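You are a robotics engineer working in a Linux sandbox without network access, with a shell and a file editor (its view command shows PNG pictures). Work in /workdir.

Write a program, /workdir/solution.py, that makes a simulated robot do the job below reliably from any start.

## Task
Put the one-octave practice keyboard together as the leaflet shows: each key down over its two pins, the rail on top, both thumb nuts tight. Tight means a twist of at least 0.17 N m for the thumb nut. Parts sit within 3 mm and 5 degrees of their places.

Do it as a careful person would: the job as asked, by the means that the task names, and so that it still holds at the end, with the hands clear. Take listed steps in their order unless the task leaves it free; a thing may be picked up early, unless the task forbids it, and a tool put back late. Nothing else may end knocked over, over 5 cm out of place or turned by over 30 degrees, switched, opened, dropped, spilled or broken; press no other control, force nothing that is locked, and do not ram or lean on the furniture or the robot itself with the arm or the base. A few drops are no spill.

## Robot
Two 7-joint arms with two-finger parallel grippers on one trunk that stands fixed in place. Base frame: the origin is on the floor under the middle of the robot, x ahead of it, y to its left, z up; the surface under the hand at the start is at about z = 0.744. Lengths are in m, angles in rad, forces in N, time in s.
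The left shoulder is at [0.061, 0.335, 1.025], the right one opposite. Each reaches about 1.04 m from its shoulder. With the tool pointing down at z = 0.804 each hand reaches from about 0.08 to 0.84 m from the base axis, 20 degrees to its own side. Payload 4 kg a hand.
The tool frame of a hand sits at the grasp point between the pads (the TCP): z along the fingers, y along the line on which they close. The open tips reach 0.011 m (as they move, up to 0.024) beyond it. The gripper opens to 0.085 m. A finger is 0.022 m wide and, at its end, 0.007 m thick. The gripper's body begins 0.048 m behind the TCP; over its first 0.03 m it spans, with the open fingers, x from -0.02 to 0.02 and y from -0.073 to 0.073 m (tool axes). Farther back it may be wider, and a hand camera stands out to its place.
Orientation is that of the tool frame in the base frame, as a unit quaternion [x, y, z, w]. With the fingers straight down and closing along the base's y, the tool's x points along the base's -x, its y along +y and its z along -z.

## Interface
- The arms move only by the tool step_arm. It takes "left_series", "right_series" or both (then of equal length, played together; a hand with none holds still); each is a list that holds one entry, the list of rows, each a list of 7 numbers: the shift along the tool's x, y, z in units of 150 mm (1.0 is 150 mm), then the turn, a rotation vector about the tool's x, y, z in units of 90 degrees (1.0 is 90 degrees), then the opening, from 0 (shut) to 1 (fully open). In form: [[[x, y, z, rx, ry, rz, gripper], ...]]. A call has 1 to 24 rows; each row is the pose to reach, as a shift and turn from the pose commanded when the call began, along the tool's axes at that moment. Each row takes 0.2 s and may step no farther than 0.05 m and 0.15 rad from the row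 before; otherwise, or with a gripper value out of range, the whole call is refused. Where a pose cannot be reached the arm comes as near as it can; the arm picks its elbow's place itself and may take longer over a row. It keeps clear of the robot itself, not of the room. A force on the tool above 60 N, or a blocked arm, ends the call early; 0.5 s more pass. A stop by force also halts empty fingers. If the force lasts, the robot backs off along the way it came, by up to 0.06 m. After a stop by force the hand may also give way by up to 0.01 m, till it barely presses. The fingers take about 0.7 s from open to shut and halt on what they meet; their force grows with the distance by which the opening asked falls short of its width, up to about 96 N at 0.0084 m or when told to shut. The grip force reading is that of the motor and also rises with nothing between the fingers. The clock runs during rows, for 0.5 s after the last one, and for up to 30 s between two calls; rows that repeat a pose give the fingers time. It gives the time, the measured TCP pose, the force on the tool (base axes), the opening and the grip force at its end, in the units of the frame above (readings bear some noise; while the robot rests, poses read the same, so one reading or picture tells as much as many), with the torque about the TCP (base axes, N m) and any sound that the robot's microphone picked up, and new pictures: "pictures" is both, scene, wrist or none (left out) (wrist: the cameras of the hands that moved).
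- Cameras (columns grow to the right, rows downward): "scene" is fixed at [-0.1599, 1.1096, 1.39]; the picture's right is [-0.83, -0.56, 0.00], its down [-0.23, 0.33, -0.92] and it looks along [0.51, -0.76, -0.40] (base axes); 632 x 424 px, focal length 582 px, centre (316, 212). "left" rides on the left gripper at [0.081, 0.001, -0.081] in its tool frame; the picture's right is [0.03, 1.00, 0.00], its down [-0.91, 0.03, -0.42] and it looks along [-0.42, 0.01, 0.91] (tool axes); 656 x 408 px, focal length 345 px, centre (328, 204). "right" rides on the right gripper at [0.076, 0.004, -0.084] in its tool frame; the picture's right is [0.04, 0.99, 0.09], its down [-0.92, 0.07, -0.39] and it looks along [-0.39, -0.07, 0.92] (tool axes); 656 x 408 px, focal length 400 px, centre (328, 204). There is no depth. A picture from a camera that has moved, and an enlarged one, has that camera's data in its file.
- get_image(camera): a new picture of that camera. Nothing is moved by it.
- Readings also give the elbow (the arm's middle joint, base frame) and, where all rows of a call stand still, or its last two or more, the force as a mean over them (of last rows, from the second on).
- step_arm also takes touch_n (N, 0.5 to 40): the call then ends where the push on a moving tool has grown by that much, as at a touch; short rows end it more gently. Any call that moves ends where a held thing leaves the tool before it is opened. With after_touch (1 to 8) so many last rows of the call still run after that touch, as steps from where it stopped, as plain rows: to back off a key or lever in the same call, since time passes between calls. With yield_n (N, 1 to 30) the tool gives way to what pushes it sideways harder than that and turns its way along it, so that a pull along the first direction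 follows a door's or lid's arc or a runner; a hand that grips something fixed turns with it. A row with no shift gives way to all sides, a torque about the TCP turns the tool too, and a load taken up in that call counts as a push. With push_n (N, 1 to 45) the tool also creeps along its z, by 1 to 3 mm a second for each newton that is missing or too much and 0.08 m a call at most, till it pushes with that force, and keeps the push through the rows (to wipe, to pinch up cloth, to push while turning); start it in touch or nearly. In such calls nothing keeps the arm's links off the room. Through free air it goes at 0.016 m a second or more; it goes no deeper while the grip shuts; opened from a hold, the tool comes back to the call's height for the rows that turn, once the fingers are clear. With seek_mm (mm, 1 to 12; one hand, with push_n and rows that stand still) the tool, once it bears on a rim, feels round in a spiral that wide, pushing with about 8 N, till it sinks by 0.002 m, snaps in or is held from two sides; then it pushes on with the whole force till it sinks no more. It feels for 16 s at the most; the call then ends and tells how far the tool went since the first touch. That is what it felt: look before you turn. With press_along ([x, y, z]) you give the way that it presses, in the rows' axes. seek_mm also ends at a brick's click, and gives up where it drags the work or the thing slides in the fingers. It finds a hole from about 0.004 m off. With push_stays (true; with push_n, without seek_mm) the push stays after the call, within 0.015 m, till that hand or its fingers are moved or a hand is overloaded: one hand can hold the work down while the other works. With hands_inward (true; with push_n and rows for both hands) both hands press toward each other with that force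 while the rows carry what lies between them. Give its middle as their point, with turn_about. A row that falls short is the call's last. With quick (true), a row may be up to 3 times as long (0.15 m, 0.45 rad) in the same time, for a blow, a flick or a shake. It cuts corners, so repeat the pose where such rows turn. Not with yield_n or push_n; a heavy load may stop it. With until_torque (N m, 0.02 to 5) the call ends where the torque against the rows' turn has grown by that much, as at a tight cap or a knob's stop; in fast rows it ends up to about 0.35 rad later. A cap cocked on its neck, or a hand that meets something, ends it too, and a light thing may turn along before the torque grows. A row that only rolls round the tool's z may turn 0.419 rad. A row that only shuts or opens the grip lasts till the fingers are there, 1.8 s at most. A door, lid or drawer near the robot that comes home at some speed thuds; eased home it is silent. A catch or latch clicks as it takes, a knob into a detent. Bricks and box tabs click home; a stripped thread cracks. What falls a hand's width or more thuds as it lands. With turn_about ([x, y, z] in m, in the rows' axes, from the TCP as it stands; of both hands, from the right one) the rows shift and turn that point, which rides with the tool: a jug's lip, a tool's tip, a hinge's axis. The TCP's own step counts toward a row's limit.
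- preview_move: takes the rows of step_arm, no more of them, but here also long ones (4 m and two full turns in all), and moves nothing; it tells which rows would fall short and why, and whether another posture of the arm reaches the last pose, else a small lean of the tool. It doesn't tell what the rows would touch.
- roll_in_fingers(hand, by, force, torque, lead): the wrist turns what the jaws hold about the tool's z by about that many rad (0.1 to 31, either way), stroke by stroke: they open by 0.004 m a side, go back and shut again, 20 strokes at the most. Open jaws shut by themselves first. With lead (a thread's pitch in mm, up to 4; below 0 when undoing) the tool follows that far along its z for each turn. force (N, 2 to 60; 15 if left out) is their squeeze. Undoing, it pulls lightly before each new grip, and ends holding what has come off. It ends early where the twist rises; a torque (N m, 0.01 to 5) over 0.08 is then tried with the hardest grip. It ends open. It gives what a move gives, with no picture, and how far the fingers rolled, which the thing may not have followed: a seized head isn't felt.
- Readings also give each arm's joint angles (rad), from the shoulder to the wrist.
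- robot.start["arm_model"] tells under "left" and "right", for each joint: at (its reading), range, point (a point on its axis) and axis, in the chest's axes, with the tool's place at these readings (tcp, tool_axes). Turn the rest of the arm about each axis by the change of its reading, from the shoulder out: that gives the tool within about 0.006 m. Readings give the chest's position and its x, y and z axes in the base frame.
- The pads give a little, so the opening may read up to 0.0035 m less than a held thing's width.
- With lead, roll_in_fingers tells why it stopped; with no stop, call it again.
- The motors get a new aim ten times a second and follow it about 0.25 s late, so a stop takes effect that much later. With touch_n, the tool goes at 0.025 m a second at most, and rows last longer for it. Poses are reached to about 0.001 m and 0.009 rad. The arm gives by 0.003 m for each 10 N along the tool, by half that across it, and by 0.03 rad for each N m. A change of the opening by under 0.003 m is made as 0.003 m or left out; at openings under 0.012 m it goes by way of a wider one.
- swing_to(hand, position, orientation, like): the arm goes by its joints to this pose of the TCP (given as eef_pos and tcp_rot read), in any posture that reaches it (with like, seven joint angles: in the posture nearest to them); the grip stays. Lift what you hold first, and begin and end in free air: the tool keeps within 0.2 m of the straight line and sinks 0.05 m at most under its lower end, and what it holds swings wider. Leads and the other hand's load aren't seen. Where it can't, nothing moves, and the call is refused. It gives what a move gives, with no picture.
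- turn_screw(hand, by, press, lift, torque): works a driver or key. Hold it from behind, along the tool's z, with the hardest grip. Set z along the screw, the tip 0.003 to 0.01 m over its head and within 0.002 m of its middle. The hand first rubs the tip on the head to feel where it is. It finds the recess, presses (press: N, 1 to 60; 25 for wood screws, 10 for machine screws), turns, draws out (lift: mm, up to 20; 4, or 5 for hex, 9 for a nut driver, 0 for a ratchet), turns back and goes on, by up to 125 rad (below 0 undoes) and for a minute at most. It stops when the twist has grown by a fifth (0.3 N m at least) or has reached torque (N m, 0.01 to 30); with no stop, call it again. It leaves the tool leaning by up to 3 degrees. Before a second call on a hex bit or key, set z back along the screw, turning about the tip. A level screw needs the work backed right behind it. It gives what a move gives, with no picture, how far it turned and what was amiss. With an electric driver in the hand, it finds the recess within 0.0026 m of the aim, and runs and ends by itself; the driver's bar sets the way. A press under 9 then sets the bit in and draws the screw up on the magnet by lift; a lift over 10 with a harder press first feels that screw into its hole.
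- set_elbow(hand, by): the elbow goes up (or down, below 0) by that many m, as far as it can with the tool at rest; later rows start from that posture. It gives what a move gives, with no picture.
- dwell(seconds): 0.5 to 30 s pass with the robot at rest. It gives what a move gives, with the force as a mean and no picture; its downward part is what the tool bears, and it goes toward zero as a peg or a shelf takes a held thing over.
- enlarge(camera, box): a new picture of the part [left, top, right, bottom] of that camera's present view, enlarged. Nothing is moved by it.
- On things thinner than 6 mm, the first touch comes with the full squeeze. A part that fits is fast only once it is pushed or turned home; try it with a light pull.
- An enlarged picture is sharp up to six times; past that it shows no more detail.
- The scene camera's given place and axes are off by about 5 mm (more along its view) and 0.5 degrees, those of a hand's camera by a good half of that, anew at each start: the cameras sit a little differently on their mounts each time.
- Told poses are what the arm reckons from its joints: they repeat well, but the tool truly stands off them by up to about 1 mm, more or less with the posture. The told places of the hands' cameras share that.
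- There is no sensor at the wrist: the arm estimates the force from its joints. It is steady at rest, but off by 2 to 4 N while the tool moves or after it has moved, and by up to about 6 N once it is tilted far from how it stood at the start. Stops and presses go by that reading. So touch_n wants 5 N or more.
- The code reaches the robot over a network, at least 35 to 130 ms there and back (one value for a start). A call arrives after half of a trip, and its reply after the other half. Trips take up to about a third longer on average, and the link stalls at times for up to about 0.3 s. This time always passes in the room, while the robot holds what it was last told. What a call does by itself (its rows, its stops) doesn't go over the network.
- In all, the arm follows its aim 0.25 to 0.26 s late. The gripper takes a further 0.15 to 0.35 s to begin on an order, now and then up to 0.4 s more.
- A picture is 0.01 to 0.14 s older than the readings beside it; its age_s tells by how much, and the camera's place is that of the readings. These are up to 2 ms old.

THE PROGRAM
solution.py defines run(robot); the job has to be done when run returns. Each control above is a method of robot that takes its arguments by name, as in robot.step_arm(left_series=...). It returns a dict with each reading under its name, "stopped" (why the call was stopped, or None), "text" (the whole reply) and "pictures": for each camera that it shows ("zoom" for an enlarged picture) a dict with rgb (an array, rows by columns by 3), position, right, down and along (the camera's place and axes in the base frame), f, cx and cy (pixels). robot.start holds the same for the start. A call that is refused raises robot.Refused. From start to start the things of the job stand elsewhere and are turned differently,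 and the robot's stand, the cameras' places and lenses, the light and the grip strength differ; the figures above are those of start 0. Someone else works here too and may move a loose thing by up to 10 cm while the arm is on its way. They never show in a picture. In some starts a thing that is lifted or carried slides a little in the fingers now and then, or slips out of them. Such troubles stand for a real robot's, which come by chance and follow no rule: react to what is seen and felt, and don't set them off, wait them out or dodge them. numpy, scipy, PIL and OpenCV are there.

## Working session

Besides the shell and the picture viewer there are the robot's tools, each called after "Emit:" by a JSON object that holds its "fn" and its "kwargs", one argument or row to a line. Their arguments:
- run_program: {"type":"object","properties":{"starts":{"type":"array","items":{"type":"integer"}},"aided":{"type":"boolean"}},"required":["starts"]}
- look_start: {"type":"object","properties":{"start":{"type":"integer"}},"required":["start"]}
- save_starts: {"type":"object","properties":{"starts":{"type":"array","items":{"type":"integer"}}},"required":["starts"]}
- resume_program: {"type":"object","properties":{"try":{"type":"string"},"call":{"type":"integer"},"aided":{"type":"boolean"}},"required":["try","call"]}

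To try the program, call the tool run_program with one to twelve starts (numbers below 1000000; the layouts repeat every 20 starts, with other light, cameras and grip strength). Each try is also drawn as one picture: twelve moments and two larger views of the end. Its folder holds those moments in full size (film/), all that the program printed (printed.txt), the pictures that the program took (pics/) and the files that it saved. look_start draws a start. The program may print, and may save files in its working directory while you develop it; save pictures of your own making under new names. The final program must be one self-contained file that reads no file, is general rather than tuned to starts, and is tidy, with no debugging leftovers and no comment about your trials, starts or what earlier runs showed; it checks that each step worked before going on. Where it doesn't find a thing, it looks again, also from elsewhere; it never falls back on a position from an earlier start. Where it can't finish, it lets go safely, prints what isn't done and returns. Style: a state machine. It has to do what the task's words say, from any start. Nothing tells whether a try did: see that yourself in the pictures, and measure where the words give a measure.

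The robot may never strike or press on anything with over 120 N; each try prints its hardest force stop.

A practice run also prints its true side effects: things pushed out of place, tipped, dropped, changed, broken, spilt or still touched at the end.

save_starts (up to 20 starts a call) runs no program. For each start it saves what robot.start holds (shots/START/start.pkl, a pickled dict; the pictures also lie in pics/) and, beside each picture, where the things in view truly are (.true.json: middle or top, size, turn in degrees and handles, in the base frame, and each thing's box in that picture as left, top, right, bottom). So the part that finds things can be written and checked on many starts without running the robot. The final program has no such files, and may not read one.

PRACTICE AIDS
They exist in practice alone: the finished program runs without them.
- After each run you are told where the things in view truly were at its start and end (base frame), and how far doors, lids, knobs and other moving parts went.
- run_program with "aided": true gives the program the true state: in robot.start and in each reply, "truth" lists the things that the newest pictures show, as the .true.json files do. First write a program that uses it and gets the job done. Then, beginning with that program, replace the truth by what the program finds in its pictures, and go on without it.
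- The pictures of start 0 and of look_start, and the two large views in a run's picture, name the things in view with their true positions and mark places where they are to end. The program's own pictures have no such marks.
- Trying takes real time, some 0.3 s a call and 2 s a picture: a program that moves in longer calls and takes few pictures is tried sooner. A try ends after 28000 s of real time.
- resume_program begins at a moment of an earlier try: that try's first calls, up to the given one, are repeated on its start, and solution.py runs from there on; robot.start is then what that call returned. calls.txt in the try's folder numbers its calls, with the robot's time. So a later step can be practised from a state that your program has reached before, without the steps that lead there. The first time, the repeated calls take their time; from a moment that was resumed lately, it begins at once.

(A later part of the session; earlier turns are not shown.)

Emit:
{"fn": "run_program", "kwargs": {
  "starts": [401,402,405,406,412,413,414,418,403,416,417,419],
  "aided": true
}}

```text
start 401: the program ran to its end; ended at 3232 s after 1093 calls; force stops 0; side effects: none; picture: runs/033_start401/film.png
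truly, at the start (base frame, m): keyboard frame middle [0.529, 0.072, 0.782], turned -86.0 degrees; white key middle [0.486, 0.508, 0.774], turned -84.0 degrees; white key middle [0.504, 0.463, 0.774], turned 92.0 degrees; white key middle [0.495, 0.419, 0.774], turned -84.0 degrees; white key middle [0.531, 0.227, 0.774], turned -85.0 degrees; white key middle [0.502, 0.381, 0.774], turned 94.0 degrees; white key middle [0.508, 0.284, 0.774], turned -84.0 degrees; white key middle [0.515, 0.336, 0.774], turned 90.0 degrees; black key middle [0.578, -0.082, 0.774], turned 71.0 degrees; black key middle [0.547, -0.131, 0.775], turned 86.0 degrees; black key middle [0.547, -0.179, 0.775], turned 93.0 degrees; black key middle [0.549, -0.221, 0.775], turned 93.0 degrees; black key middle [0.552, -0.273, 0.775], turned -88.0 degrees; key rail middle [0.549, -0.328, 0.768], turned 16.0 degrees; thumb nut middle [0.648, -0.365, 0.761], turned 61.0 degrees; thumb nut middle [0.584, -0.401, 0.753], turned 165.0 degrees
truly, at the end (base frame, m): keyboard frame middle [0.529, 0.072, 0.782], turned -85.0 degrees; white key middle [0.528, 0.142, 0.784], turned -86.0 degrees; white key middle [0.53, 0.119, 0.784], turned -86.0 degrees; white key middle [0.531, 0.096, 0.784], turned -85.0 degrees; white key middle [0.533, 0.073, 0.784], turned -86.0 degrees; white key middle [0.535, 0.05, 0.784], turned -85.0 degrees; white key middle [0.537, 0.027, 0.784], turned -85.0 degrees; white key middle [0.539, 0.004, 0.784], turned -86.0 degrees; black key middle [0.557, 0.066, 0.785], turned -85.0 degrees; black key middle [0.551, 0.134, 0.785], turned -86.0 degrees; black key middle [0.56, 0.014, 0.785], turned -85.0 degrees; black key middle [0.553, 0.106, 0.785], turned -86.0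 degrees; black key middle [0.559, 0.04, 0.785], turned -85.0 degrees; key rail middle [0.527, 0.073, 0.798], turned 95.0 degrees; thumb nut middle [0.52, 0.164, 0.814], turned -56.0 degrees; orange t-shirt middle [0.658, -0.585, 0.781], its own corners (two of the hem, then the upper outer ends) [[0.613, -0.594, 0.749], [0.655, -0.597, 0.747], [0.71, -0.652, 0.747], [0.629, -0.485, 0.747]], the middle of its top edge [0.71, -0.566, 0.753], 20% lying open
black key left of B, CHOOSE: the part is not to be found
black key left of B, TAKE: the part is no longer where it was
black key left of B, TAKE: the part is no longer where it was
DONE 15 pics 347 real 7430 cpu 1156

start 402: the program ran to its end; ended at 1926 s after 794 calls; force stops 0; side effects: none; picture: runs/033_start402/film.png
truly, at the start (base frame, m): keyboard frame middle [0.521, 0.029, 0.781], turned -88.0 degrees; white key middle [0.554, 0.519, 0.758], turned 99.0 degrees; white key middle [0.433, 0.273, 0.774], turned 94.0 degrees; white key middle [0.477, 0.193, 0.774], turned -85.0 degrees; white key middle [0.467, 0.229, 0.774], turned -92.0 degrees; white key middle [0.466, 0.369, 0.774], turned -86.0 degrees; white key middle [0.466, 0.408, 0.774], turned -89.0 degrees; white key middle [0.467, 0.322, 0.774], turned -92.0 degrees; black key middle [0.464, -0.103, 0.756], turned 96.0 degrees; black key middle [0.503, -0.177, 0.775], turned 97.0 degrees; black key middle [0.519, -0.354, 0.775], turned -75.0 degrees; black key middle [0.509, -0.253, 0.775], turned -85.0 degrees; black key middle [0.517, -0.313, 0.775], turned 100.0 degrees; key rail middle [0.526, -0.208, 0.768], turned 9.0 degrees; thumb nut middle [0.377, -0.416, 0.761], turned 14.0 degrees; thumb nut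 middle [0.632, -0.385, 0.761], turned 160.0 degrees
truly, at the end (base frame, m): keyboard frame middle [0.521, 0.029, 0.781], turned -88.0 degrees; white key middle [0.523, 0.097, 0.783], turned -88.0 degrees; white key middle [0.524, 0.075, 0.783], turned -88.0 degrees; white key middle [0.524, 0.052, 0.783], turned -88.0 degrees; white key middle [0.525, 0.029, 0.783], turned -88.0 degrees; white key middle [0.525, 0.007, 0.783], turned -88.0 degrees; white key middle [0.526, -0.016, 0.783], turned -88.0 degrees; white key middle [0.527, -0.04, 0.783], turned -88.0 degrees; black key middle [0.549, -0.03, 0.784], turned -88.0 degrees; black key middle [0.546, 0.089, 0.784], turned -88.0 degrees; black key middle [0.548, -0.004, 0.784], turned -88.0 degrees; black key middle [0.546, 0.062, 0.784], turned -88.0 degrees; black key middle [0.547, 0.022, 0.784], turned -88.0 degrees; key rail middle [0.519, 0.029, 0.797], turned 92.0 degrees; thumb nut middle [0.522, -0.062, 0.813], turned -127.0 degrees; thumb nut middle [0.516, 0.12, 0.813], turned -19.0 degrees
rail, TAKE: the fingers did not close on the part
DONE 15 pics 215 real 4539 cpu 294

start 405: the program ran to its end; ended at 2024 s after 919 calls; force stops 0; side effects: keys nut0 is still touched; picture: runs/033_start405/film.png
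truly, at the start (base frame, m): keyboard frame middle [0.478, 0.184, 0.771], turned -68.0 degrees; white key middle [0.315, 0.647, 0.748], turned -90.0 degrees; white key middle [0.42, 0.314, 0.758], turned -60.0 degrees; white key middle [0.426, 0.426, 0.763], turned 107.0 degrees; white key middle [0.399, 0.503, 0.763], turned -78.0 degrees; white key middle [0.427, 0.377, 0.763], turned -78.0 degrees; white key middle [0.39, 0.545, 0.763], turned -78.0 degrees; white key middle [0.413, 0.474, 0.763], turned 104.0 degrees; black key middle [0.468, 0.062, 0.742], turned 114.0 degrees; black key middle [0.542, 0.04, 0.764], turned 122.0 degrees; black key middle [0.53, -0.037, 0.764], turned 106.0 degrees; black key middle [0.546, -0.098, 0.764], turned 103.0 degrees; black key middle [0.546, -0.139, 0.764], turned 109.0 degrees; key rail middle [0.563, -0.189, 0.759], turned -152.0 degrees; thumb nut middle [0.677, -0.315, 0.743], turned -63.0 degrees; thumb nut middle [0.609, -0.273, 0.743], turned 131.0 degrees
truly, at the end (base frame, m): keyboard frame middle [0.479, 0.184, 0.771], turned -68.0 degrees; white key middle [0.458, 0.247, 0.773], turned -68.0 degrees; white key middle [0.466, 0.226, 0.773], turned -68.0 degrees; white key middle [0.474, 0.206, 0.773], turned -68.0 degrees; white key middle [0.481, 0.186, 0.773], turned -68.0 degrees; white key middle [0.49, 0.166, 0.773], turned -68.0 degrees; white key middle [0.499, 0.145, 0.773], turned -68.0 degrees; white key middle [0.508, 0.125, 0.773], turned -68.0 degrees; black key middle [0.524, 0.141, 0.773], turned -68.0 degrees; black key middle [0.505, 0.187, 0.773], turned -68.0 degrees; black key middle [0.515, 0.164, 0.773], turned -68.0 degrees; black key middle [0.481, 0.247, 0.773], turned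 -68.0 degrees; black key middle [0.491, 0.222, 0.773], turned -68.0 degrees; key rail middle [0.477, 0.183, 0.786], turned -68.0 degrees; thumb nut middle [0.668, 0.67, 1.32], turned -57.0 degrees; thumb nut middle [0.51, 0.102, 0.801], turned -115.0 degrees
right thumb nut, TAKE: the part is no longer where it was
right thumb nut, TAKE: the part slipped out of the fingers
left thumb nut, SEAT: it found no way there; nothing moved
left thumb nut, SET_DOWN: it found no way there; nothing moved
left thumb nut, SET_DOWN: it found no way there; nothing moved
left thumb nut, SET_DOWN: it found no way there; nothing moved
left thumb nut, SET_DOWN: it found no way there; nothing moved
GIVE UP
DONE 14 pics 202 real 3003 cpu 236

start 406: the program ran to its end; ended at 2344 s after 902 calls; force stops 0; side effects: none; picture: runs/033_start406/film.png
truly, at the start (base frame, m): keyboard frame middle [0.465, 0.141, 0.771], turned -81.0 degrees; white key middle [0.373, 0.429, 0.763], turned 99.0 degrees; white key middle [0.357, 0.54, 0.763], turned 108.0 degrees; white key middle [0.392, 0.286, 0.763], turned -81.0 degrees; white key middle [0.378, 0.384, 0.763], turned -84.0 degrees; white key middle [0.355, 0.503, 0.763], turned 104.0 degrees; white key middle [0.368, 0.474, 0.763], turned 103.0 degrees; white key middle [0.384, 0.332, 0.763], turned -78.0 degrees; black key middle [0.487, -0.061, 0.764], turned -72.0 degrees; black key middle [0.473, -0.099, 0.764], turned 102.0 degrees; black key middle [0.488, -0.14, 0.764], turned 113.0 degrees; black key middle [0.517, -0.173, 0.764], turned 110.0 degrees; black key middle [0.525, -0.22, 0.764], turned 107.0 degrees; key rail middle [0.528, -0.266, 0.759], turned 18.0 degrees; thumb nut middle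 [0.693, -0.217, 0.743], turned -64.0 degrees; thumb nut middle [0.569, -0.34, 0.747], turned -162.0 degrees
truly, at the end (base frame, m): keyboard frame middle [0.465, 0.141, 0.771], turned -81.0 degrees; white key middle [0.459, 0.207, 0.773], turned -81.0 degrees; white key middle [0.462, 0.185, 0.773], turned -81.0 degrees; white key middle [0.465, 0.163, 0.773], turned -82.0 degrees; white key middle [0.468, 0.142, 0.773], turned -81.0 degrees; white key middle [0.472, 0.119, 0.773], turned -81.0 degrees; white key middle [0.475, 0.098, 0.773], turned -81.0 degrees; white key middle [0.478, 0.076, 0.773], turned -81.0 degrees; black key middle [0.482, 0.201, 0.774], turned -81.0 degrees; black key middle [0.495, 0.112, 0.774], turned -81.0 degrees; black key middle [0.492, 0.137, 0.774], turned -81.0 degrees; black key middle [0.499, 0.087, 0.774], turned -82.0 degrees; black key middle [0.486, 0.175, 0.774], turned -81.0 degrees; key rail middle [0.463, 0.141, 0.786], turned 99.0 degrees; thumb nut middle [0.476, 0.053, 0.801], turned 50.0 degrees; thumb nut middle [0.45, 0.227, 0.801], turned 96.0 degrees
key B, TAKE: the part slipped out of the fingers
DONE 15 pics 223 real 6322 cpu 513

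start 412: the program ran to its end; ended at 6068 s after 1800 calls; force stops 1, the hardest at 66 N; side effects: keys sharp4 on the floor; keys sharp4 was dropped, not set down; picture: runs/033_start412/film.png
truly, at the start (base frame, m): keyboard frame middle [0.511, 0.11, 0.777], turned -73.0 degrees; white key middle [0.385, 0.639, 0.753], turned -15.0 degrees; white key middle [0.428, 0.391, 0.77], turned 97.0 degrees; white key middle [0.515, 0.271, 0.77], turned 94.0 degrees; white key middle [0.436, 0.323, 0.77], turned -82.0 degrees; white key middle [0.425, 0.432, 0.77], turned -81.0 degrees; white key middle [0.437, 0.358, 0.77], turned -83.0 degrees; white key middle [0.405, 0.493, 0.77], turned 111.0 degrees; black key middle [0.554, -0.056, 0.768], turned -108.0 degrees; black key middle [0.65, -0.385, 0.756], turned 97.0 degrees; black key middle [0.573, -0.126, 0.771], turned 100.0 degrees; black key middle [0.583, -0.155, 0.771], turned 101.0 degrees; black key middle [0.597, -0.212, 0.771], turned 103.0 degrees; key rail middle [0.568, -0.258, 0.766], turned -176.0 degrees; thumb nut middle [0.526, -0.33, 0.757], turned -57.0 degrees; thumb nut middle [0.687, -0.332, 0.75], turned -72.0 degrees
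truly, at the end (base frame, m): keyboard frame middle [0.514, 0.08, 0.777], turned -72.0 degrees; white key middle [0.498, 0.143, 0.779], turned -72.0 degrees; white key middle [0.504, 0.122, 0.779], turned -71.0 degrees; white key middle [0.51, 0.101, 0.779], turned -71.0 degrees; white key middle [0.518, 0.081, 0.779], turned -71.0 degrees; white key middle [0.525, 0.06, 0.779], turned -71.0 degrees; white key middle [0.532, 0.039, 0.779], turned -71.0 degrees; white key middle [0.539, 0.018, 0.779], turned -71.0 degrees; black key middle [0.549, 0.056, 0.78], turned -71.0 degrees; black key middle [0.541, 0.08, 0.78], turned -71.0 degrees; black key middle [0.52, 0.142, 0.78], turned -71.0 degrees; black key middle [0.529, 0.117, 0.78], turned -71.0 degrees; black key middle [0.262, 0.148, 0.008], turned -179.0 degrees; key rail middle [0.571, -0.265, 0.766], turned -174.0 degrees; thumb nut middle [0.531, -0.336, 0.757], turned -55.0 degrees; white key board middle [0.432, 0.402, 0.75], turned -83.0 degrees
black key left of D, TAKE: the part slipped out of the fingers
black key left of E, TAKE: the fingers did not close on the part
black key left of E, HAND_OVER: the part slipped out of the fingers
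black key left of E, SEAT: the part slipped out of the fingers
black key left of A, SEAT: the part slipped out of the fingers
black key left of A, TAKE: the part is no longer where it was
black key left of A, HAND_OVER: stopped in row 1 (left hand): the force on the tool passed its limit at 66 N (the readings are from after the stop); the commanded pose is now the measured one
black key left of B, CHOOSE: the part is not to be found
black key left of B, TAKE: the part is no longer where it was
black key left of B, TAKE: the part is no longer where it was
black key left of B, TAKE: the part is no longer where it was
black key left of B, TAKE: the part is no longer where it was
black key left of B, TAKE: the part is no longer where it was
black key left of B, TAKE: the part is no longer where it was
GIVE UP
DONE 11 pics 640 real 7816 cpu 3031

start 413: the program ran to its end; ended at 2060 s after 789 calls; force stops 0; side effects: none; picture: runs/033_start413/film.png
truly, at the start (base frame, m): keyboard frame middle [0.567, 0.094, 0.787], turned -82.0 degrees; white key middle [0.507, 0.584, 0.765], turned 86.0 degrees; white key middle [0.488, 0.457, 0.779], turned 93.0 degrees; white key middle [0.507, 0.351, 0.779], turned 97.0 degrees; white key middle [0.486, 0.501, 0.779], turned 93.0 degrees; white key middle [0.499, 0.303, 0.779], turned 95.0 degrees; white key middle [0.491, 0.408, 0.779], turned 93.0 degrees; white key middle [0.499, 0.268, 0.779], turned -84.0 degrees; black key middle [0.568, -0.041, 0.78], turned 104.0 degrees; black key middle [0.583, -0.11, 0.78], turned 92.0 degrees; black key middle [0.591, -0.267, 0.78], turned 104.0 degrees; black key middle [0.593, -0.193, 0.78], turned 105.0 degrees; black key middle [0.572, -0.238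, 0.78], turned 104.0 degrees; key rail middle [0.572, -0.141, 0.775], turned -179.0 degrees; thumb nut middle [0.46, -0.409, 0.757], turned 23.0 degrees; thumb nut middle [0.671, -0.364, 0.757], turned 36.0 degrees
truly, at the end (base frame, m): keyboard frame middle [0.566, 0.098, 0.787], turned -82.0 degrees; white key middle [0.561, 0.167, 0.789], turned -82.0 degrees; white key middle [0.563, 0.144, 0.789], turned -82.0 degrees; white key middle [0.567, 0.121, 0.789], turned -82.0 degrees; white key middle [0.57, 0.098, 0.789], turned -82.0 degrees; white key middle [0.573, 0.075, 0.789], turned -82.0 degrees; white key middle [0.577, 0.052, 0.789], turned -82.0 degrees; white key middle [0.58, 0.029, 0.789], turned -82.0 degrees; black key middle [0.584, 0.161, 0.79], turned -82.0 degrees; black key middle [0.601, 0.04, 0.79], turned -82.0 degrees; black key middle [0.598, 0.067, 0.79], turned -82.0 degrees; black key middle [0.588, 0.134, 0.79], turned -82.0 degrees; black key middle [0.594, 0.093, 0.79], turned -82.0 degrees; key rail middle [0.564, 0.097, 0.802], turned 98.0 degrees; thumb nut middle [0.551, 0.19, 0.819], turned -14.0 degrees; white key board middle [0.492, 0.404, 0.758], turned -87.0 degrees
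black key left of D, TAKE: the part slipped out of the fingers
left thumb nut, TAKE: the nut lies otherwise than it seemed
DONE 15 pics 180 real 5757 cpu 221

start 414: the program ran to its end; ended at 1609 s after 679 calls; force stops 0; side effects: none; picture: runs/033_start414/film.png
truly, at the start (base frame, m): keyboard frame middle [0.54, 0.053, 0.774], turned -82.0 degrees; white key middle [0.434, 0.536, 0.753], turned 91.0 degrees; white key middle [0.45, 0.463, 0.767], turned -84.0 degrees; white key middle [0.5, 0.213, 0.764], turned 88.0 degrees; white key middle [0.486, 0.405, 0.767], turned 98.0 degrees; white key middle [0.488, 0.319, 0.767], turned 95.0 degrees; white key middle [0.482, 0.36, 0.767], turned -82.0 degrees; white key middle [0.501, 0.28, 0.767], turned 93.0 degrees; black key middle [0.597, -0.079, 0.768], turned 106.0 degrees; black key middle [0.622, -0.118, 0.768], turned 104.0 degrees; black key middle [0.598, -0.167, 0.768], turned -74.0 degrees; black key middle [0.621, -0.203, 0.768], turned 112.0 degrees; black key middle [0.628, -0.3, 0.768], turned -81.0 degrees; key rail middle [0.617, -0.267, 0.763], turned -172.0 degrees; thumb nut middle [0.884, -0.324, 0.746], turned -77.0 degrees; thumb nut middle [0.678, -0.34, 0.754], turned 77.0 degrees
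truly, at the end (base frame, m): keyboard frame middle [0.539, 0.051, 0.774], turned -82.0 degrees; white key middle [0.534, 0.119, 0.776], turned -82.0 degrees; white key middle [0.537, 0.096, 0.776], turned -82.0 degrees; white key middle [0.541, 0.074, 0.776], turned -82.0 degrees; white key middle [0.544, 0.052, 0.776], turned -82.0 degrees; white key middle [0.547, 0.029, 0.776], turned -82.0 degrees; white key middle [0.55, 0.007, 0.776], turned -82.0 degrees; white key middle [0.553, -0.016, 0.776], turned -82.0 degrees; black key middle [0.557, 0.113, 0.777], turned -82.0 degrees; black key middle [0.562, 0.086, 0.777], turned -82.0 degrees; black key middle [0.568, 0.047, 0.777], turned -82.0 degrees; black key middle [0.57, 0.021, 0.777], turned -82.0 degrees; black key middle [0.574, -0.004, 0.777], turned -82.0 degrees; key rail middle [0.538, 0.05, 0.79], turned 98.0 degrees; thumb nut middle [0.524, 0.141, 0.806], turned -22.0 degrees; thumb nut middle [0.551, -0.04, 0.806], turned 163.0 degrees
left thumb nut, TAKE: the part is no longer where it was
DONE 15 pics 162 real 4542 cpu 138

start 418: the program ran to its end; ended at 1542 s after 602 calls; force stops 0; side effects: none; picture: runs/033_start418/film.png
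truly, at the start (base frame, m): keyboard frame middle [0.499, 0.047, 0.777], turned -100.0 degrees; white key middle [0.554, 0.516, 0.762], turned -77.0 degrees; white key middle [0.505, 0.398, 0.769], turned -102.0 degrees; white key middle [0.472, 0.212, 0.769], turned 75.0 degrees; white key middle [0.505, 0.453, 0.769], turned -98.0 degrees; white key middle [0.462, 0.267, 0.769], turned 78.0 degrees; white key middle [0.498, 0.356, 0.769], turned 80.0 degrees; white key middle [0.47, 0.314, 0.769], turned -98.0 degrees; black key middle [0.446, -0.145, 0.77], turned 81.0 degrees; black key middle [0.513, -0.09, 0.755], turned 84.0 degrees; black key middle [0.412, -0.338, 0.77], turned -94.0 degrees; black key middle [0.438, -0.249, 0.77], turned 92.0 degrees; black key middle [0.449, -0.31, 0.77], turned 87.0 degrees; key rail middle [0.438, -0.213, 0.765], turned 5.0 degrees; thumb nut middle [0.378, -0.384, 0.756], turned -25.0 degrees; thumb nut middle [0.452, -0.425, 0.756], turned 19.0 degrees
truly, at the end (base frame, m): keyboard frame middle [0.499, 0.048, 0.777], turned -100.0 degrees; white key middle [0.515, 0.116, 0.779], turned -100.0 degrees; white key middle [0.511, 0.093, 0.779], turned -100.0 degrees; white key middle [0.507, 0.07, 0.779], turned -100.0 degrees; white key middle [0.503, 0.047, 0.779], turned -100.0 degrees; white key middle [0.499, 0.025, 0.779], turned -100.0 degrees; white key middle [0.495, 0.002, 0.779], turned -100.0 degrees; black key middle [0.52, 0.009, 0.78], turned -100.0 degrees; black key middle [0.515, -0.018, 0.78], turned -100.0 degrees; black key middle [0.525, 0.035, 0.78], turned -100.0 degrees; black key middle [0.536, 0.102, 0.78], turned -100.0 degrees; black key middle [0.531, 0.075, 0.78], turned -100.0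 degrees; key rail middle [0.497, 0.048, 0.793], turned 80.0 degrees; thumb nut middle [0.513, 0.14, 0.809], turned -180.0 degrees; orange t-shirt middle [0.496, -0.633, 0.776], its own corners (two of the hem, then the upper outer ends) [[0.45, -0.634, 0.744], [0.49, -0.645, 0.742], [0.534, -0.709, 0.742], [0.486, -0.53, 0.742]], the middle of its top edge [0.55, -0.624, 0.747], 20% lying open; white key board middle [0.487, 0.351, 0.749], turned -100.0 degrees
black key left of A, CHECK: the part does not show in its place
DONE 15 pics 152 real 4691 cpu 203

start 403: the program ran to its end; ended at 2260 s after 941 calls; force stops 0; side effects: none; picture: runs/033_start403/film.png
truly, at the start (base frame, m): keyboard frame middle [0.43, 0.097, 0.771], turned -94.0 degrees; white key middle [0.532, 0.56, 0.748], turned -94.0 degrees; white key middle [0.443, 0.44, 0.763], turned -89.0 degrees; white key middle [0.447, 0.241, 0.763], turned 97.0 degrees; white key middle [0.454, 0.289, 0.763], turned -90.0 degrees; white key middle [0.439, 0.482, 0.763], turned 95.0 degrees; white key middle [0.454, 0.376, 0.763], turned 90.0 degrees; white key middle [0.454, 0.332, 0.763], turned 90.0 degrees; black key middle [0.456, -0.087, 0.764], turned 95.0 degrees; black key middle [0.46, -0.129, 0.764], turned 95.0 degrees; black key middle [0.457, -0.257, 0.764], turned -80.0 degrees; black key middle [0.466, -0.212, 0.764], turned 95.0 degrees; black key middle [0.441, -0.312, 0.761], turned 112.0 degrees; key rail middle [0.369, -0.182, 0.759], turned 2.0 degrees; thumb nut middle [0.539, -0.339, 0.75], turned -99.0 degrees; black key board middle [0.444, -0.217, 0.743], turned -85.0 degrees
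truly, at the end (base frame, m): keyboard frame middle [0.431, 0.097, 0.771], turned -94.0 degrees; white key middle [0.439, 0.164, 0.773], turned -94.0 degrees; white key middle [0.438, 0.141, 0.773], turned -94.0 degrees; white key middle [0.436, 0.119, 0.773], turned -94.0 degrees; white key middle [0.434, 0.097, 0.773], turned -94.0 degrees; white key middle [0.433, 0.074, 0.773], turned -94.0 degrees; white key middle [0.431, 0.051, 0.773], turned -94.0 degrees; white key middle [0.43, 0.029, 0.773], turned -94.0 degrees; black key middle [0.458, 0.126, 0.774], turned -94.0 degrees; black key middle [0.455, 0.087, 0.774], turned -94.0 degrees; black key middle [0.454, 0.062, 0.774], turned -94.0 degrees; black key middle [0.46, 0.153, 0.774], turned -94.0 degrees; black key middle [0.453, 0.036, 0.774], turned -94.0 degrees; key rail middle [0.428, 0.097, 0.786], turned 86.0 degrees; thumb nut middle [0.435, 0.186, 0.802], turned 46.0 degrees; orange t-shirt middle [0.527, -0.594, 0.771], its own corners (two of the hem, then the upper outer ends) [[0.482, -0.598, 0.739], [0.522, -0.606, 0.737], [0.572, -0.667, 0.737], [0.51, -0.491, 0.737]], the middle of its top edge [0.581, -0.581, 0.742], 20% lying open
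key E, TAKE: the fingers did not close on the part
key G, SEAT: the part slipped out of the fingers
black key left of B, TAKE: the part slipped out of the fingers
right thumb nut, TAKE: the part slipped out of the fingers
left thumb nut, TIGHTEN: the nut is not tight on the rail
DONE 15 pics 212 real 6185 cpu 231

start 416: the program ran to its end; ended at 1816 s after 756 calls; force stops 0; side effects: none; picture: runs/033_start416/film.png
truly, at the start (base frame, m): keyboard frame middle [0.443, 0.074, 0.779], turned -80.0 degrees; white key middle [0.335, 0.595, 0.761], turned -165.0 degrees; white key middle [0.419, 0.314, 0.772], turned -84.0 degrees; white key middle [0.417, 0.224, 0.772], turned -85.0 degrees; white key middle [0.425, 0.273, 0.772], turned 91.0 degrees; white key middle [0.381, 0.451, 0.772], turned 105.0 degrees; white key middle [0.395, 0.349, 0.772], turned 100.0 degrees; white key middle [0.402, 0.407, 0.772], turned -82.0 degrees; black key middle [0.493, -0.106, 0.773], turned 95.0 degrees; black key middle [0.514, -0.152, 0.773], turned 97.0 degrees; black key middle [0.505, -0.202, 0.773], turned 103.0 degrees; black key middle [0.524, -0.237, 0.773], turned 97.0 degrees; black key middle [0.514, -0.275, 0.773], turned 94.0 degrees; key rail middle [0.495, -0.344, 0.768], turned -175.0 degrees; thumb nut middle [0.643, -0.312, 0.758], turned -80.0 degrees; thumb nut middle [0.55, -0.376, 0.758], turned -55.0 degrees
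truly, at the end (base frame, m): keyboard frame middle [0.444, 0.074, 0.779], turned -80.0 degrees; white key middle [0.436, 0.142, 0.781], turned -80.0 degrees; white key middle [0.439, 0.12, 0.781], turned -80.0 degrees; white key middle [0.444, 0.097, 0.781], turned -80.0 degrees; white key middle [0.448, 0.075, 0.781], turned -80.0 degrees; white key middle [0.452, 0.053, 0.781], turned -80.0 degrees; white key middle [0.456, 0.03, 0.781], turned -80.0 degrees; white key middle [0.46, 0.007, 0.781], turned -80.0 degrees; black key middle [0.46, 0.137, 0.782], turned -79.0 degrees; black key middle [0.465, 0.111, 0.782], turned -80.0 degrees; black key middle [0.471, 0.071, 0.782], turned -80.0 degrees; black key middle [0.476, 0.045, 0.782], turned -80.0 degrees; black key middle [0.481, 0.019, 0.782], turned -80.0 degrees; key rail middle [0.442, 0.074, 0.795], turned 100.0 degrees; thumb nut middle [0.426, 0.164, 0.811], turned 180.0 degrees; orange t-shirt middle [0.67, -0.587, 0.778], its own corners (two of the hem, then the upper outer ends) [[0.626, -0.601, 0.746], [0.667, -0.6, 0.744], [0.728, -0.65, 0.744], [0.632, -0.491, 0.744]], the middle of its top edge [0.72, -0.564, 0.75], 20% lying open
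key A, SEAT: the part slipped out of the fingers
black key left of A, TAKE: the part slipped out of the fingers
left thumb nut, TAKE: the part slipped out of the fingers
DONE 15 pics 179 real 3281 cpu 150

start 417: the program ran to its end; ended at 1869 s after 716 calls; force stops 0; side effects: none; picture: runs/033_start417/film.png
truly, at the start (base frame, m): keyboard frame middle [0.53, 0.067, 0.781], turned -97.0 degrees; white key middle [0.634, 0.499, 0.773], turned -104.0 degrees; white key middle [0.567, 0.366, 0.773], turned -101.0 degrees; white key middle [0.558, 0.321, 0.773], turned 79.0 degrees; white key middle [0.553, 0.218, 0.77], turned -92.0 degrees; white key middle [0.55, 0.283, 0.773], turned 79.0 degrees; white key middle [0.577, 0.414, 0.773], turned -101.0 degrees; white key middle [0.586, 0.472, 0.773], turned -106.0 degrees; black key middle [0.564, -0.076, 0.758], turned -99.0 degrees; black key middle [0.487, -0.14, 0.774], turned 86.0 degrees; black key middle [0.462, -0.188, 0.774], turned 72.0 degrees; black key middle [0.458, -0.238, 0.774], turned 79.0 degrees; black key middle [0.441, -0.283, 0.774], turned 74.0 degrees; key rail middle [0.402, -0.332, 0.769], turned 162.0 degrees; thumb nut middle [0.505, -0.449, 0.751], turned 114.0 degrees; thumb nut middle [0.48, -0.391, 0.759], turned -16.0 degrees
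truly, at the end (base frame, m): keyboard frame middle [0.53, 0.067, 0.781], turned -97.0 degrees; white key middle [0.543, 0.137, 0.783], turned -97.0 degrees; white key middle [0.54, 0.113, 0.783], turned -97.0 degrees; white key middle [0.537, 0.09, 0.783], turned -97.0 degrees; white key middle [0.535, 0.067, 0.783], turned -97.0 degrees; white key middle [0.532, 0.044, 0.783], turned -97.0 degrees; white key middle [0.529, 0.02, 0.783], turned -97.0 degrees; white key middle [0.527, -0.003, 0.783], turned -97.0 degrees; black key middle [0.551, 0.003, 0.784], turned -97.0 degrees; black key middle [0.565, 0.125, 0.784], turned -97.0 degrees; black key middle [0.554, 0.029, 0.784], turned -96.0 degrees; black key middle [0.557, 0.056, 0.784], turned -97.0 degrees; black key middle [0.561, 0.097, 0.784], turned -97.0 degrees; key rail middle [0.528, 0.067, 0.797], turned 83.0 degrees; thumb nut middle [0.517, -0.026, 0.813], turned -27.0 degrees; thumb nut middle [0.539, 0.161, 0.813], turned 69.0 degrees
DONE 15 pics 183 real 4034 cpu 325

start 419: the program ran to its end; ended at 2702 s after 1047 calls; force stops 0; side effects: none; picture: runs/033_start419/film.png
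truly, at the start (base frame, m): keyboard frame middle [0.459, -0.062, 0.768], turned -93.0 degrees; white key middle [0.471, 0.251, 0.76], turned -95.0 degrees; white key middle [0.453, 0.149, 0.76], turned -101.0 degrees; white key middle [0.453, 0.116, 0.76], turned -98.0 degrees; white key middle [0.477, 0.297, 0.76], turned -98.0 degrees; white key middle [0.465, 0.206, 0.76], turned 82.0 degrees; white key middle [0.483, 0.342, 0.76], turned -98.0 degrees; white key middle [0.566, 0.381, 0.76], turned -109.0 degrees; black key middle [0.453, -0.215, 0.761], turned -94.0 degrees; black key middle [0.459, -0.26, 0.761], turned 90.0 degrees; black key middle [0.428, -0.3, 0.761], turned 80.0 degrees; black key middle [0.439, -0.35, 0.761], turned 88.0 degrees; black key middle [0.453, -0.384, 0.761], turned 91.0 degrees; key rail middle [0.422, -0.427, 0.756], turned 178.0 degrees; thumb nut middle [0.533, -0.475, 0.746], turned -4.0 degrees; black key board middle [0.421, -0.347, 0.739], turned -94.0 degrees
truly, at the end (base frame, m): keyboard frame middle [0.458, -0.06, 0.768], turned -94.0 degrees; white key middle [0.467, 0.01, 0.77], turned -94.0 degrees; white key middle [0.465, -0.013, 0.77], turned -94.0 degrees; white key middle [0.463, -0.037, 0.77], turned -94.0 degrees; white key middle [0.462, -0.06, 0.77], turned -94.0 degrees; white key middle [0.46, -0.083, 0.77], turned -94.0 degrees; white key middle [0.459, -0.106, 0.77], turned -94.0 degrees; white key middle [0.458, -0.13, 0.77], turned -94.0 degrees; black key middle [0.487, -0.029, 0.771], turned -94.0 degrees; black key middle [0.484, -0.097, 0.771], turned -94.0 degrees; black key middle [0.484, -0.07, 0.771], turned -94.0 degrees; black key middle [0.481, -0.123, 0.771], turned -94.0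 degrees; black key middle [0.489, -0.001, 0.771], turned -94.0 degrees; key rail middle [0.456, -0.059, 0.784], turned -94.0 degrees; thumb nut middle [0.45, -0.153, 0.8], turned -154.0 degrees; thumb nut middle [0.462, 0.034, 0.8], turned -151.0 degrees
rail, TAKE: the part is no longer where it was
left thumb nut, TAKE: the nut lies otherwise than it seemed
left thumb nut, TAKE: the nut lies otherwise than it seemed
left thumb nut, TAKE: the nut lies otherwise than it seemed
left thumb nut, SURVEY: the arm does not get there
DONE 15 pics 279 real 6452 cpu 530
```

```bash
cd /workdir; awk '/left thumb nut/{f=1} f' runs/033_start405/log.txt | tail -52 | head -40 | cut -c1-200
```

```text
 887 1968.1     SHORT left [0.38 0.51 1.32] [ 171.03   95.22   -2.15  321.15 -593.39   10.75] [-1.018, 0.81, -2.238, 0.932, -1.48, -1.937, 3.061]
 888 1968.9     step_arm  ['head pan, tilt: [0.374, 0.979]'] [[0.5413, 0.5995, 1.3208]]
 888 1968.9     SHORT left [0.38 0.51 1.32] [ 159.23   88.52   -4.15  298.09 -555.39   20.91] [-0.96, 0.833, -2.33, 0.911, -1.381, -2.053, 3.061]
 889 1971.4     step_arm  ['head pan, tilt: [0.374, 0.979]'] [[0.5416, 0.5992, 1.0799]]
 890 1973.4     step_arm  ['head pan, tilt: [0.374, 0.979]'] [[0.3817, 0.5114, 1.0804]]
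 891 1974.2     step_arm  ['head pan, tilt: [0.374, 0.979]'] [[0.3815, 0.5116, 1.0805]]
 892 1975.8     set_elbow  ['head pan, tilt: [0.374, 0.979]'] [[0.3815, 0.5114, 1.0802]]
 893 1979.2     step_arm  ['head pan, tilt: [0.374, 0.979]'] [[0.6493, 0.6565, 1.3307]]
 893 1979.2 PRINT left thumb nut, SET_DOWN: it found no way there; nothing moved
 893 1979.2 SETBACK
 893 1979.2 RECOVER left thumb nut
 893 1979.2 SET_DOWN left thumb nut [-1.47  0.56 -1.57 -0.63  2.35] [-0.5   0.36  0.02  1.48  0.52]
 894 1982.0     step_arm  ['head pan, tilt: [0.374, 0.979]'] [[0.5627, 0.61, 1.3299]]
 894 1982.0     SHORT left [0.38 0.51 1.33] [ 180.75   99.18   -1.27  347.22 -637.94    7.  ] [-1.025, 0.817, -2.244, 0.958, -1.452, -1.894, 3.058]
 895 1982.7     step_arm  ['head pan, tilt: [0.374, 0.979]'] [[0.5587, 0.6097, 1.3292]]
 895 1982.7     SHORT left [0.38 0.51 1.33] [ 176.75   98.88   -1.97  332.55 -627.02    7.  ] [-1.025, 0.813, -2.246, 0.942, -1.464, -1.908, 3.063]
 896 1985.9     step_arm  ['head pan, tilt: [0.374, 0.979]'] [[0.5586, 0.6086, 1.0808]]
 897 1988.6     step_arm  ['head pan, tilt: [0.374, 0.979]'] [[0.382, 0.5098, 1.0793]]
 898 1989.4     step_arm  ['head pan, tilt: [0.374, 0.979]'] [[0.382, 0.5098, 1.0793]]
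 899 1991.0     set_elbow  ['head pan, tilt: [0.374, 0.979]'] [[0.3817, 0.5102, 1.0797]]
 900 1994.4     step_arm  ['head pan, tilt: [0.374, 0.979]'] [[0.6495, 0.6564, 1.3278]]
 900 1994.4 PRINT left thumb nut, SET_DOWN: it found no way there; nothing moved
 900 1994.4 SETBACK
 900 1994.4 RECOVER left thumb nut
 900 1994.4 SET_DOWN left thumb nut [-1.46  0.61 -1.63 -0.7   2.39] [-0.5   0.36  0.02  1.48  0.52]
 901 1997.2     step_arm  ['head pan, tilt: [0.374, 0.979]'] [[0.5542, 0.6036, 1.3264]]
 901 1997.2     SHORT left [0.38 0.51 1.33] [ 171.99   92.76   -1.38  331.78 -604.44    0.56] [-1.049, 0.782, -2.183, 0.944, -1.548, -1.885, 3.061]
 902 1998.0     step_arm  ['head pan, tilt: [0.374, 0.979]'] [[0.5495, 0.6018, 1.3253]]
 902 1998.0     SHORT left [0.38 0.51 1.33] [ 167.29   90.96   -2.48  319.21 -591.53   10.76] [-1.045, 0.777, -2.182, 0.934, -1.559, -1.902, 3.054]
 903 2001.1     step_arm  ['head pan, tilt: [0.374, 0.979]'] [[0.5489, 0.601, 1.0803]]
 904 2003.8     step_arm  ['head pan, tilt: [0.374, 0.979]'] [[0.3816, 0.5106, 1.0803]]
 905 2004.6     step_arm  ['head pan, tilt: [0.374, 0.979]'] [[0.3815, 0.5106, 1.0803]]
 906 2006.3     set_elbow  ['head pan, tilt: [0.374, 0.979]'] [[0.3814, 0.5108, 1.0799]]
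 907 2009.8     step_arm  ['head pan, tilt: [0.374, 0.979]'] [[0.6489, 0.6582, 1.3282]]
 907 2009.8 PRINT left thumb nut, SET_DOWN: it found no way there; nothing moved
 907 2009.8 SETBACK
 907 2009.8 RECOVER left thumb nut
 907 2009.8 SET_DOWN left thumb nut [-1.46  0.61 -1.63 -0.7   2.39] [-0.5   0.36  0.02  1.48  0.52]
 908 2012.6     step_arm  ['head pan, tilt: [0.374, 0.979]'] [[0.5536, 0.6044, 1.3265]]
 908 2012.6     SHORT left [0.38 0.51 1.33] [ 171.44   93.1    -1.81  327.98 -606.34    7.86] [-1.04, 0.791, -2.204, 0.944, -1.524, -1.901, 3.056]
```

```bash
cd /workdir && grep -nE "PRINT|DROP|plan |squeeze|HAND_OVER|SHORT" runs/033_start412/log.txt | head -90 | cut -c1-210 | sed -n '8,75p'
```

```text
33:  92  283.4 HAND_OVER key C [-0.6   0.36 -0.13  1.47  0.47] [-0.21  0.93 -0.97  0.46  0.22]
37: 103  310.1     squeeze pic 28 11.7 0.0115 51.0 [0.2, -0.4, 1.2]
49: 121  343.9     plan D(412 388 760 h-173 t1 q0.83) left cost 0.00 x 35 rot [0. 0. 0.] slant 0.00 open 22.7  
53: 130  361.1     squeeze pic 34 11.7 0.0115 84.8 [1.2, 1.7, 0.2]
65: 146  385.1     plan black(577 -128 760 h-170 t1 q0.90) left cost 0.00 x 35 rot [0. 0. 0.] slant 0.00 open 22.7  
69: 156  404.0     squeeze pic 40 11.7 0.0115 51.0 [1.7, -0.3, -1.2]
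71: 157  405.5 PRINT black key left of D, TAKE: the part slipped out of the fingers
79: 166  422.9     plan black(576 -128 760 h-171 t0 q0.85) left cost 0.06 x 36 rot [0. 0. 0.] slant 0.00 open 22.7  
83: 176  446.7     squeeze pic 45 11.7 0.0115 85.0 [0.9, 0.4, 0.9]
84: 184  461.3 DROP black key left of D 0.54 [ 14.45  -8.18 124.63]
91: 190  468.5     plan black(518 118 816 h14 t141 q0.87) right cost 0.05 x -60 rot [3.14 0.   0.  ] slant 0.00 open 22.7 THEN black(453 -8 895 h0 t90 q0.00) left cost 0.00 x 35 rot [0. 0. 0.] slant 0.00 open 2
95: 199  492.9     squeeze pic 50 11.7 0.0115 53.5 [1.1, -1.2, -0.6]
96: 201  495.4 HAND_OVER black key left of D [-0.53  0.36 -0.02  1.48  0.51] [ 0.14  1.07 -0.92  1.35 -0.62]
100: 212  517.7     squeeze pic 53 11.7 0.0115 84.6 [2.9, 1.4, 4.0]
112: 229  548.5     plan E(499 274 758 h-176 t4 q0.85) left cost 0.00 x 35 rot [0. 0. 0.] slant 0.00 open 22.7  
116: 239  567.6     squeeze pic 59 11.7 0.0115 51.8 [1.8, 0.8, -1.4]
128: 256  592.4     plan black(601 -214 760 h-167 t1 q0.90) right cost 0.11 x 27 rot [0. 0. 0.] slant 0.00 open 22.7  
132: 267  614.6     squeeze pic 65 11.7 0.0115 84.8 [-1.5, -1.8, -0.5]
133: 275  628.4 DROP black key left of E 0.21 [  -2.95 -112.02  123.8 ]
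141: 281  636.1     plan ASIDE black(549 -53 758 h-18 t4 q0.81) right cost 0.20 x -52 rot [0. 0. 0.] slant 0.00 open 22.7 [ 0.6  -0.2   0.77]
145: 289  667.5     squeeze pic 70 11.7 0.0115 84.5 [-0.9, -0.2, -0.4]
153: 306  692.0     plan black(535 -4 783 h10 t88 q0.86) left cost 0.10 x -62 rot [1.57 0.   0.  ] slant 0.00 open 36.9 THEN black(423 7 888 h180 t45 q0.00) right cost 0.11 x 27 rot [0. 0. 0.] slant 0.00 open 2
157: 315  711.3     squeeze pic 75 25.9 0.0184 0.0 [3.4, -1.8, 0.0]
158: 316  713.1 PRINT black key left of E, TAKE: the fingers did not close on the part
166: 325  731.0     plan black(524 -20 787 h-21 t94 q0.77) left cost 0.17 x -60 rot [1.57 0.   0.  ] slant 0.00 open 36.9 THEN black(424 7 888 h180 t45 q0.00) right cost 0.11 x 27 rot [0. 0. 0.] slant 0.00 open
170: 334  755.4     squeeze pic 80 25.9 0.026 80.5 [1.1, -0.5, 1.6]
171: 336  757.9 HAND_OVER black key left of E [ 0.56  0.77 -0.04  1.36 -0.22] [-1.17  0.62 -1.25  1.62  0.02]
173: 337  760.7 PRINT black key left of E, HAND_OVER: the part slipped out of the fingers
181: 343  770.7     plan black(613 96 811 h-86 t171 q0.66) left cost 0.21 x -52 rot [3.14 0.   0.  ] slant 0.00 open 22.7 THEN black(452 8 896 h0 t90 q0.00) right cost 0.11 x 27 rot [0. 0. 0.] slant 0.00 open 2
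185: 351  807.8     squeeze pic 85 11.7 0.0115 59.4 [1.0, 0.4, -1.4]
186: 355  812.0 HAND_OVER black key left of E [ 0.31  0.85 -0.16  1.35  1.02] [-1.17  0.62 -1.25  1.62  0.02]
190: 367  836.1     squeeze pic 88 11.7 0.0115 85.1 [2.4, -1.9, -2.2]
193: 373  851.6 PRINT black key left of E, SEAT: the part slipped out of the fingers
199: 379  859.4     plan black(588 -154 760 h-169 t1 q0.84) left cost 0.47 x 35 rot [0.   0.   0.15] slant 0.00 open 22.7  
203: 389  883.2     squeeze pic 93 11.7 0.0115 84.8 [1.1, -0.4, 2.2]
215: 405  906.9     plan F(453 328 766 h6 t2 q0.82) left cost 0.00 x 35 rot [0. 0. 0.] slant 0.00 open 22.7  
219: 413  919.2     squeeze pic 99 11.7 0.0115 51.7 [1.6, 0.9, 0.4]
231: 427  937.1     plan G(441 435 760 h8 t0 q0.81) left cost 0.00 x 35 rot [0. 0. 0.] slant 0.00 open 22.7  
235: 436  951.8     squeeze pic 105 11.7 0.0115 84.7 [0.5, -0.3, -1.9]
236: 441  959.5 DROP key G 0.56 [ 37.75 128.17 124.28]
243: 447  967.3     plan G(497 241 745 h13 t0 q0.79) left cost 0.09 x 35 rot [0. 0. 0.] slant 0.00 open 22.7  
247: 455  982.5     squeeze pic 110 11.7 0.0115 84.9 [1.9, 0.6, 0.6]
259: 469 1000.4     plan black(601 -192 758 h6 t3 q0.86) right cost 0.00 x 35 rot [0. 0. 0.] slant 0.00 open 22.7  
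263: 479 1019.3     squeeze pic 116 11.7 0.0115 51.2 [-0.4, -1.1, 0.0]
264: 484 1026.2 DROP black key left of G 0.23 [  19.24 -241.36  130.69]
274: 497 1073.0     plan black(654 -384 744 h-173 t0 q0.92) right cost 0.06 x 35 rot [0. 0. 0.] slant 0.00 open 22.7  
278: 507 1097.5     squeeze pic 124 11.7 0.0115 53.9 [-1.0, -1.8, -0.4]
290: 523 1120.9     plan A(454 358 760 h7 t0 q0.87) left cost 0.00 x 35 rot [0. 0. 0.] slant 0.00 open 22.7  
294: 532 1139.4     squeeze pic 130 11.7 0.0115 56.9 [1.0, 0.3, -0.5]
306: 546 1157.6     plan black(435 -224 759 h-4 t93 q0.78) right cost 0.00 x -62 rot [-1.57  0.    0.  ] slant 0.00 open 36.9 THEN black(426 -7 888 h180 t45 q0.00) left cost 0.00 x 35 rot [0. 0. 0.] slant 0.00 
310: 556 1177.1     squeeze pic 136 25.9 0.0264 83.0 [-1.0, -1.7, 0.0]
311: 558 1179.8 HAND_OVER black key left of A [-0.15  0.37  0.55  1.49  0.68] [-0.4   0.38 -0.88  0.6  -0.95]
315: 569 1205.4     squeeze pic 139 11.7 0.0115 84.7 [0.4, 2.2, 2.3]
318: 574 1222.5 PRINT black key left of A, SEAT: the part slipped out of the fingers
358: 655 1551.7     plan black(504 201 809 h16 t101 q0.63) left cost 0.08 x -62 rot [-1.57  0.    0.  ] slant 0.00 open 36.9 THEN black(454 7 889 h0 t45 q0.00) right cost 0.00 x 35 rot [0. 0. 0.] slant 0.00 ope
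361: 661 1587.1 PRINT black key left of A, TAKE: the part is no longer where it was
404: 795 2131.9     plan black(592 -142 778 h1 t179 q0.83) right cost 0.22 x -62 rot [3.14 0.   0.  ] slant 0.00 open 22.7 THEN black(454 -8 896 h0 t90 q0.00) left cost 0.00 x 35 rot [0. 0. 0.] slant 0.00 open 
408: 803 2146.6     squeeze pic 239 11.7 0.0115 45.1 [-0.1, -2.4, -0.3]
409: 805 2149.2 HAND_OVER black key left of A [-0.09  0.38  0.65  1.5   0.72] [ 0.27  0.64 -0.14  0.99 -0.4 ]
411: 811 2162.0     SHORT left [0.49 0.16 0.84] [ 0.99 12.41  9.4  21.14 -4.3  11.2 ] [-0.438, 1.244, -0.124, 1.731, -1.169, 1.506, 1.375]
413: 812 2162.9 PRINT black key left of A, HAND_OVER: stopped in row 1 (left hand): the force on the tool passed its limit at 66 N (the readings are from after the stop); the commanded pose is now the measured 
416: 813 2166.8     SHORT left [0.49 0.49 0.87] [ -1.69  -0.94  -5.75 -15.98  -4.09   2.9 ] [0.003, 0.586, 0.55, 1.773, -0.4, 0.897, 0.712]
465: 958 2744.5     plan black(574 -109 781 h16 t176 q0.83) right cost 0.13 x -62 rot [3.14 0.   0.  ] slant 0.00 open 22.7 THEN black(454 -8 895 h0 t90 q0.00) left cost 0.00 x 35 rot [0. 0. 0.] slant 0.00 open
469: 967 2764.9     squeeze pic 302 11.7 0.0115 55.6 [0.3, -2.5, 0.7]
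470: 969 2767.5 HAND_OVER black key left of A [-0.4   0.35  0.18  1.47  0.57] [ 0.06  0.73 -0.61  1.11 -0.45]
472: 975 2780.6     SHORT left [0.49 0.17 0.84] [ 0.17 11.94  6.5  18.73  0.76  4.95] [-0.712, 1.351, -0.532, 1.721, -0.89, 1.18, 1.178]
473: 976 2781.4     SHORT left [0.49 0.17 0.84] [ 1.67  2.94  6.4  13.07  0.72 10.61] [-0.703, 1.358, -0.543, 1.73, -0.908, 1.159, 1.19]
474: 977 2783.7     SHORT left [0.49 0.17 1.08] [ -2.4   -7.4  -12.7  -25.47  -0.13 -14.13] [-0.782, 0.895, -0.723, 1.841, -1.042, 1.286, 0.866]
```

```bash
cd /workdir; awk '/left thumb nut/{f=1} f' runs/033_start405/log.txt | grep -v "head pan" | head -34 | cut -c1-190; grep -n -B12 -A22 "not tight" runs/033_start403/log.txt | grep -E "roll_in|seated|PRINT" | cut -c1-190
```

```text
 746 1671.9 CHOOSE left thumb nut [-0.51  0.6  -0.49  0.63 -0.2 ] [ 0.85  0.9   0.21  1.21 -1.46]
 746 1671.9 MAKE_ROOM left thumb nut
 746 1671.9     plan ASIDE nut(728 -209 750 h0 t180 q0.89) right cost 8.92 x 0 rot [ 0.   0.  -2.7] slant 0.00 open 33.6 [ 0.58 -0.07  0.76]
 746 1671.9 TAKE left thumb nut
 753 1692.7     refine [ 0.18  1.2   1.02 -0.   -0.02 -0.46] 0.84
 753 1692.7     close pic 176 nut(728 -208 751 h-0 t180 q0.00) sup 0.85 col 1.00
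 756 1698.8     squeeze pic 176 22.6 0.0215 43.3 [-1.1, 1.7, 0.7]
 758 1701.5 SET_DOWN left thumb nut [-0.81  0.4  -0.46  1.49  0.37] [-0.1   0.85 -0.59  0.68  2.25]
 763 1711.8 SETBACK
 763 1711.8 RECOVER left thumb nut
 764 1713.2 SURVEY left thumb nut
 773 1728.0     scan pic 179 [ 0.58 -0.07  0.77] new nut(583 -75 758 h0 t180 q0.88) gone hints
 773 1728.0 CHOOSE left thumb nut [-0.81  0.4  -0.46  1.49  0.37] [ 0.16  0.34 -0.13  0.95  0.09]
 773 1728.0 MAKE_ROOM left thumb nut
 773 1728.0     plan ASIDE nut(583 -75 758 h0 t180 q0.88) right cost 9.10 x 0 rot [ 0.   -0.52 -2.7 ] slant 0.00 open 33.6 [ 0.64 -0.2   0.76]
 773 1728.0 TAKE left thumb nut
 779 1744.4     refine [ 0.96  0.81  0.11  0.06 -0.05  1.56] 0.84
 779 1744.4     close pic 181 nut(584 -74 759 h0 t180 q0.00) sup 0.84 col 1.00
 782 1750.6     squeeze pic 181 22.6 0.0229 58.3 [-1.2, 1.6, -0.2]
 784 1753.2 SET_DOWN left thumb nut [-0.81  0.4  -0.46  1.49  0.37] [ 0.71  0.61  0.41  0.4  -2.34]
 788 1762.5 SETBACK
 788 1762.5 RECOVER left thumb nut
 789 1763.9 SURVEY left thumb nut
 798 1778.9     scan pic 184 [ 0.63 -0.2   0.77] new nut(635 -199 759 h0 t180 q0.88) gone hints
 798 1778.9 CHOOSE left thumb nut [-0.81  0.4  -0.46  1.49  0.37] [-0.09  0.38 -0.16  0.98  0.36]
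 798 1778.9     plan nut(635 -199 759 h0 t180 q0.88) right cost 9.21 x 0 rot [2.7  1.57 0.  ] slant 0.00 open 33.6  TIP
 798 1778.9 TAKE left thumb nut
 803 1790.6     refine [ 0.67  0.1  -0.52 -0.04  0.02 -1.25] 0.88
 803 1790.6     close pic 186 nut(636 -199 759 h-0 t180 q0.00) sup 0.84 col 1.00
 806 1797.1     squeeze pic 186 22.6 0.0215 43.1 [0.4, 2.3, 1.2]
 808 1799.6 SET_DOWN left thumb nut [-0.81  0.4  -0.46  1.49  0.37] [ 0.36  0.98 -0.19  1.42  0.93]
 813 1810.9 SETBACK
 813 1810.9 RECOVER left thumb nut
 814 1812.3 SURVEY left thumb nut
490- 897 1986.8     seated pic 204 nut [0.14 0.07 0.23] [-0.14  0.07  0.23] 0.86 col 1.00
495- 904 2005.9     seated pic 205 nut [0.11 0.14 0.27] [ 0.11  0.14 -0.27] 0.86 col 1.00
496- 907 2070.3     roll_in_fingers  ['fingers rolled: 13.998', 'strokes: 6'] [[0.4343, 0.1867, 0.8306]]
497- 908 2132.3     roll_in_fingers  ['fingers rolled: 13.998', 'strokes: 6'] [[0.4344, 0.1861, 0.8297]]
498- 909 2179.0     roll_in_fingers the grip shut on nothing ['fingers rolled: 4.363', 'strokes: 4'] [[0.4347, 0.1866, 0.8329]]
500- 912 2183.2     seated pic 206 nut [0.29 0.33 0.18] [ 0.29  0.33 -0.18] 0.88 col 1.00
502: 915 2186.4 PRINT left thumb nut, TIGHTEN: the nut is not tight on the rail
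507- 922 2201.4     seated pic 209 nut [0.18 0.2  4.82] [ 0.18  0.2  -4.81] 0.87 col 1.00
514- 929 2218.6     seated pic 210 nut [0.21 0.34 5.54] [-0.21  0.34 -5.52] 0.85 col 1.00
515- 932 2233.5     roll_in_fingers the twist at the wrist rose to the torque asked for ['fingers rolled: 0.14', 'strokes: 2'] [[0.4338, 0.1867, 0.8262]]
516- 933 2244.9     roll_in_fingers the twist at the wrist rose to the torque asked for ['fingers rolled: 0.017', 'strokes: 2'] [[0.4336, 0.1868, 0.8261]]
518- 936 2248.6     seated pic 211 nut [0.27 0.09 0.02] [0.27 0.09 0.01] 0.88 col 1.00
521- 941 2260.0 PRINT DONE 15 pics 212 real 6185 cpu 231
```

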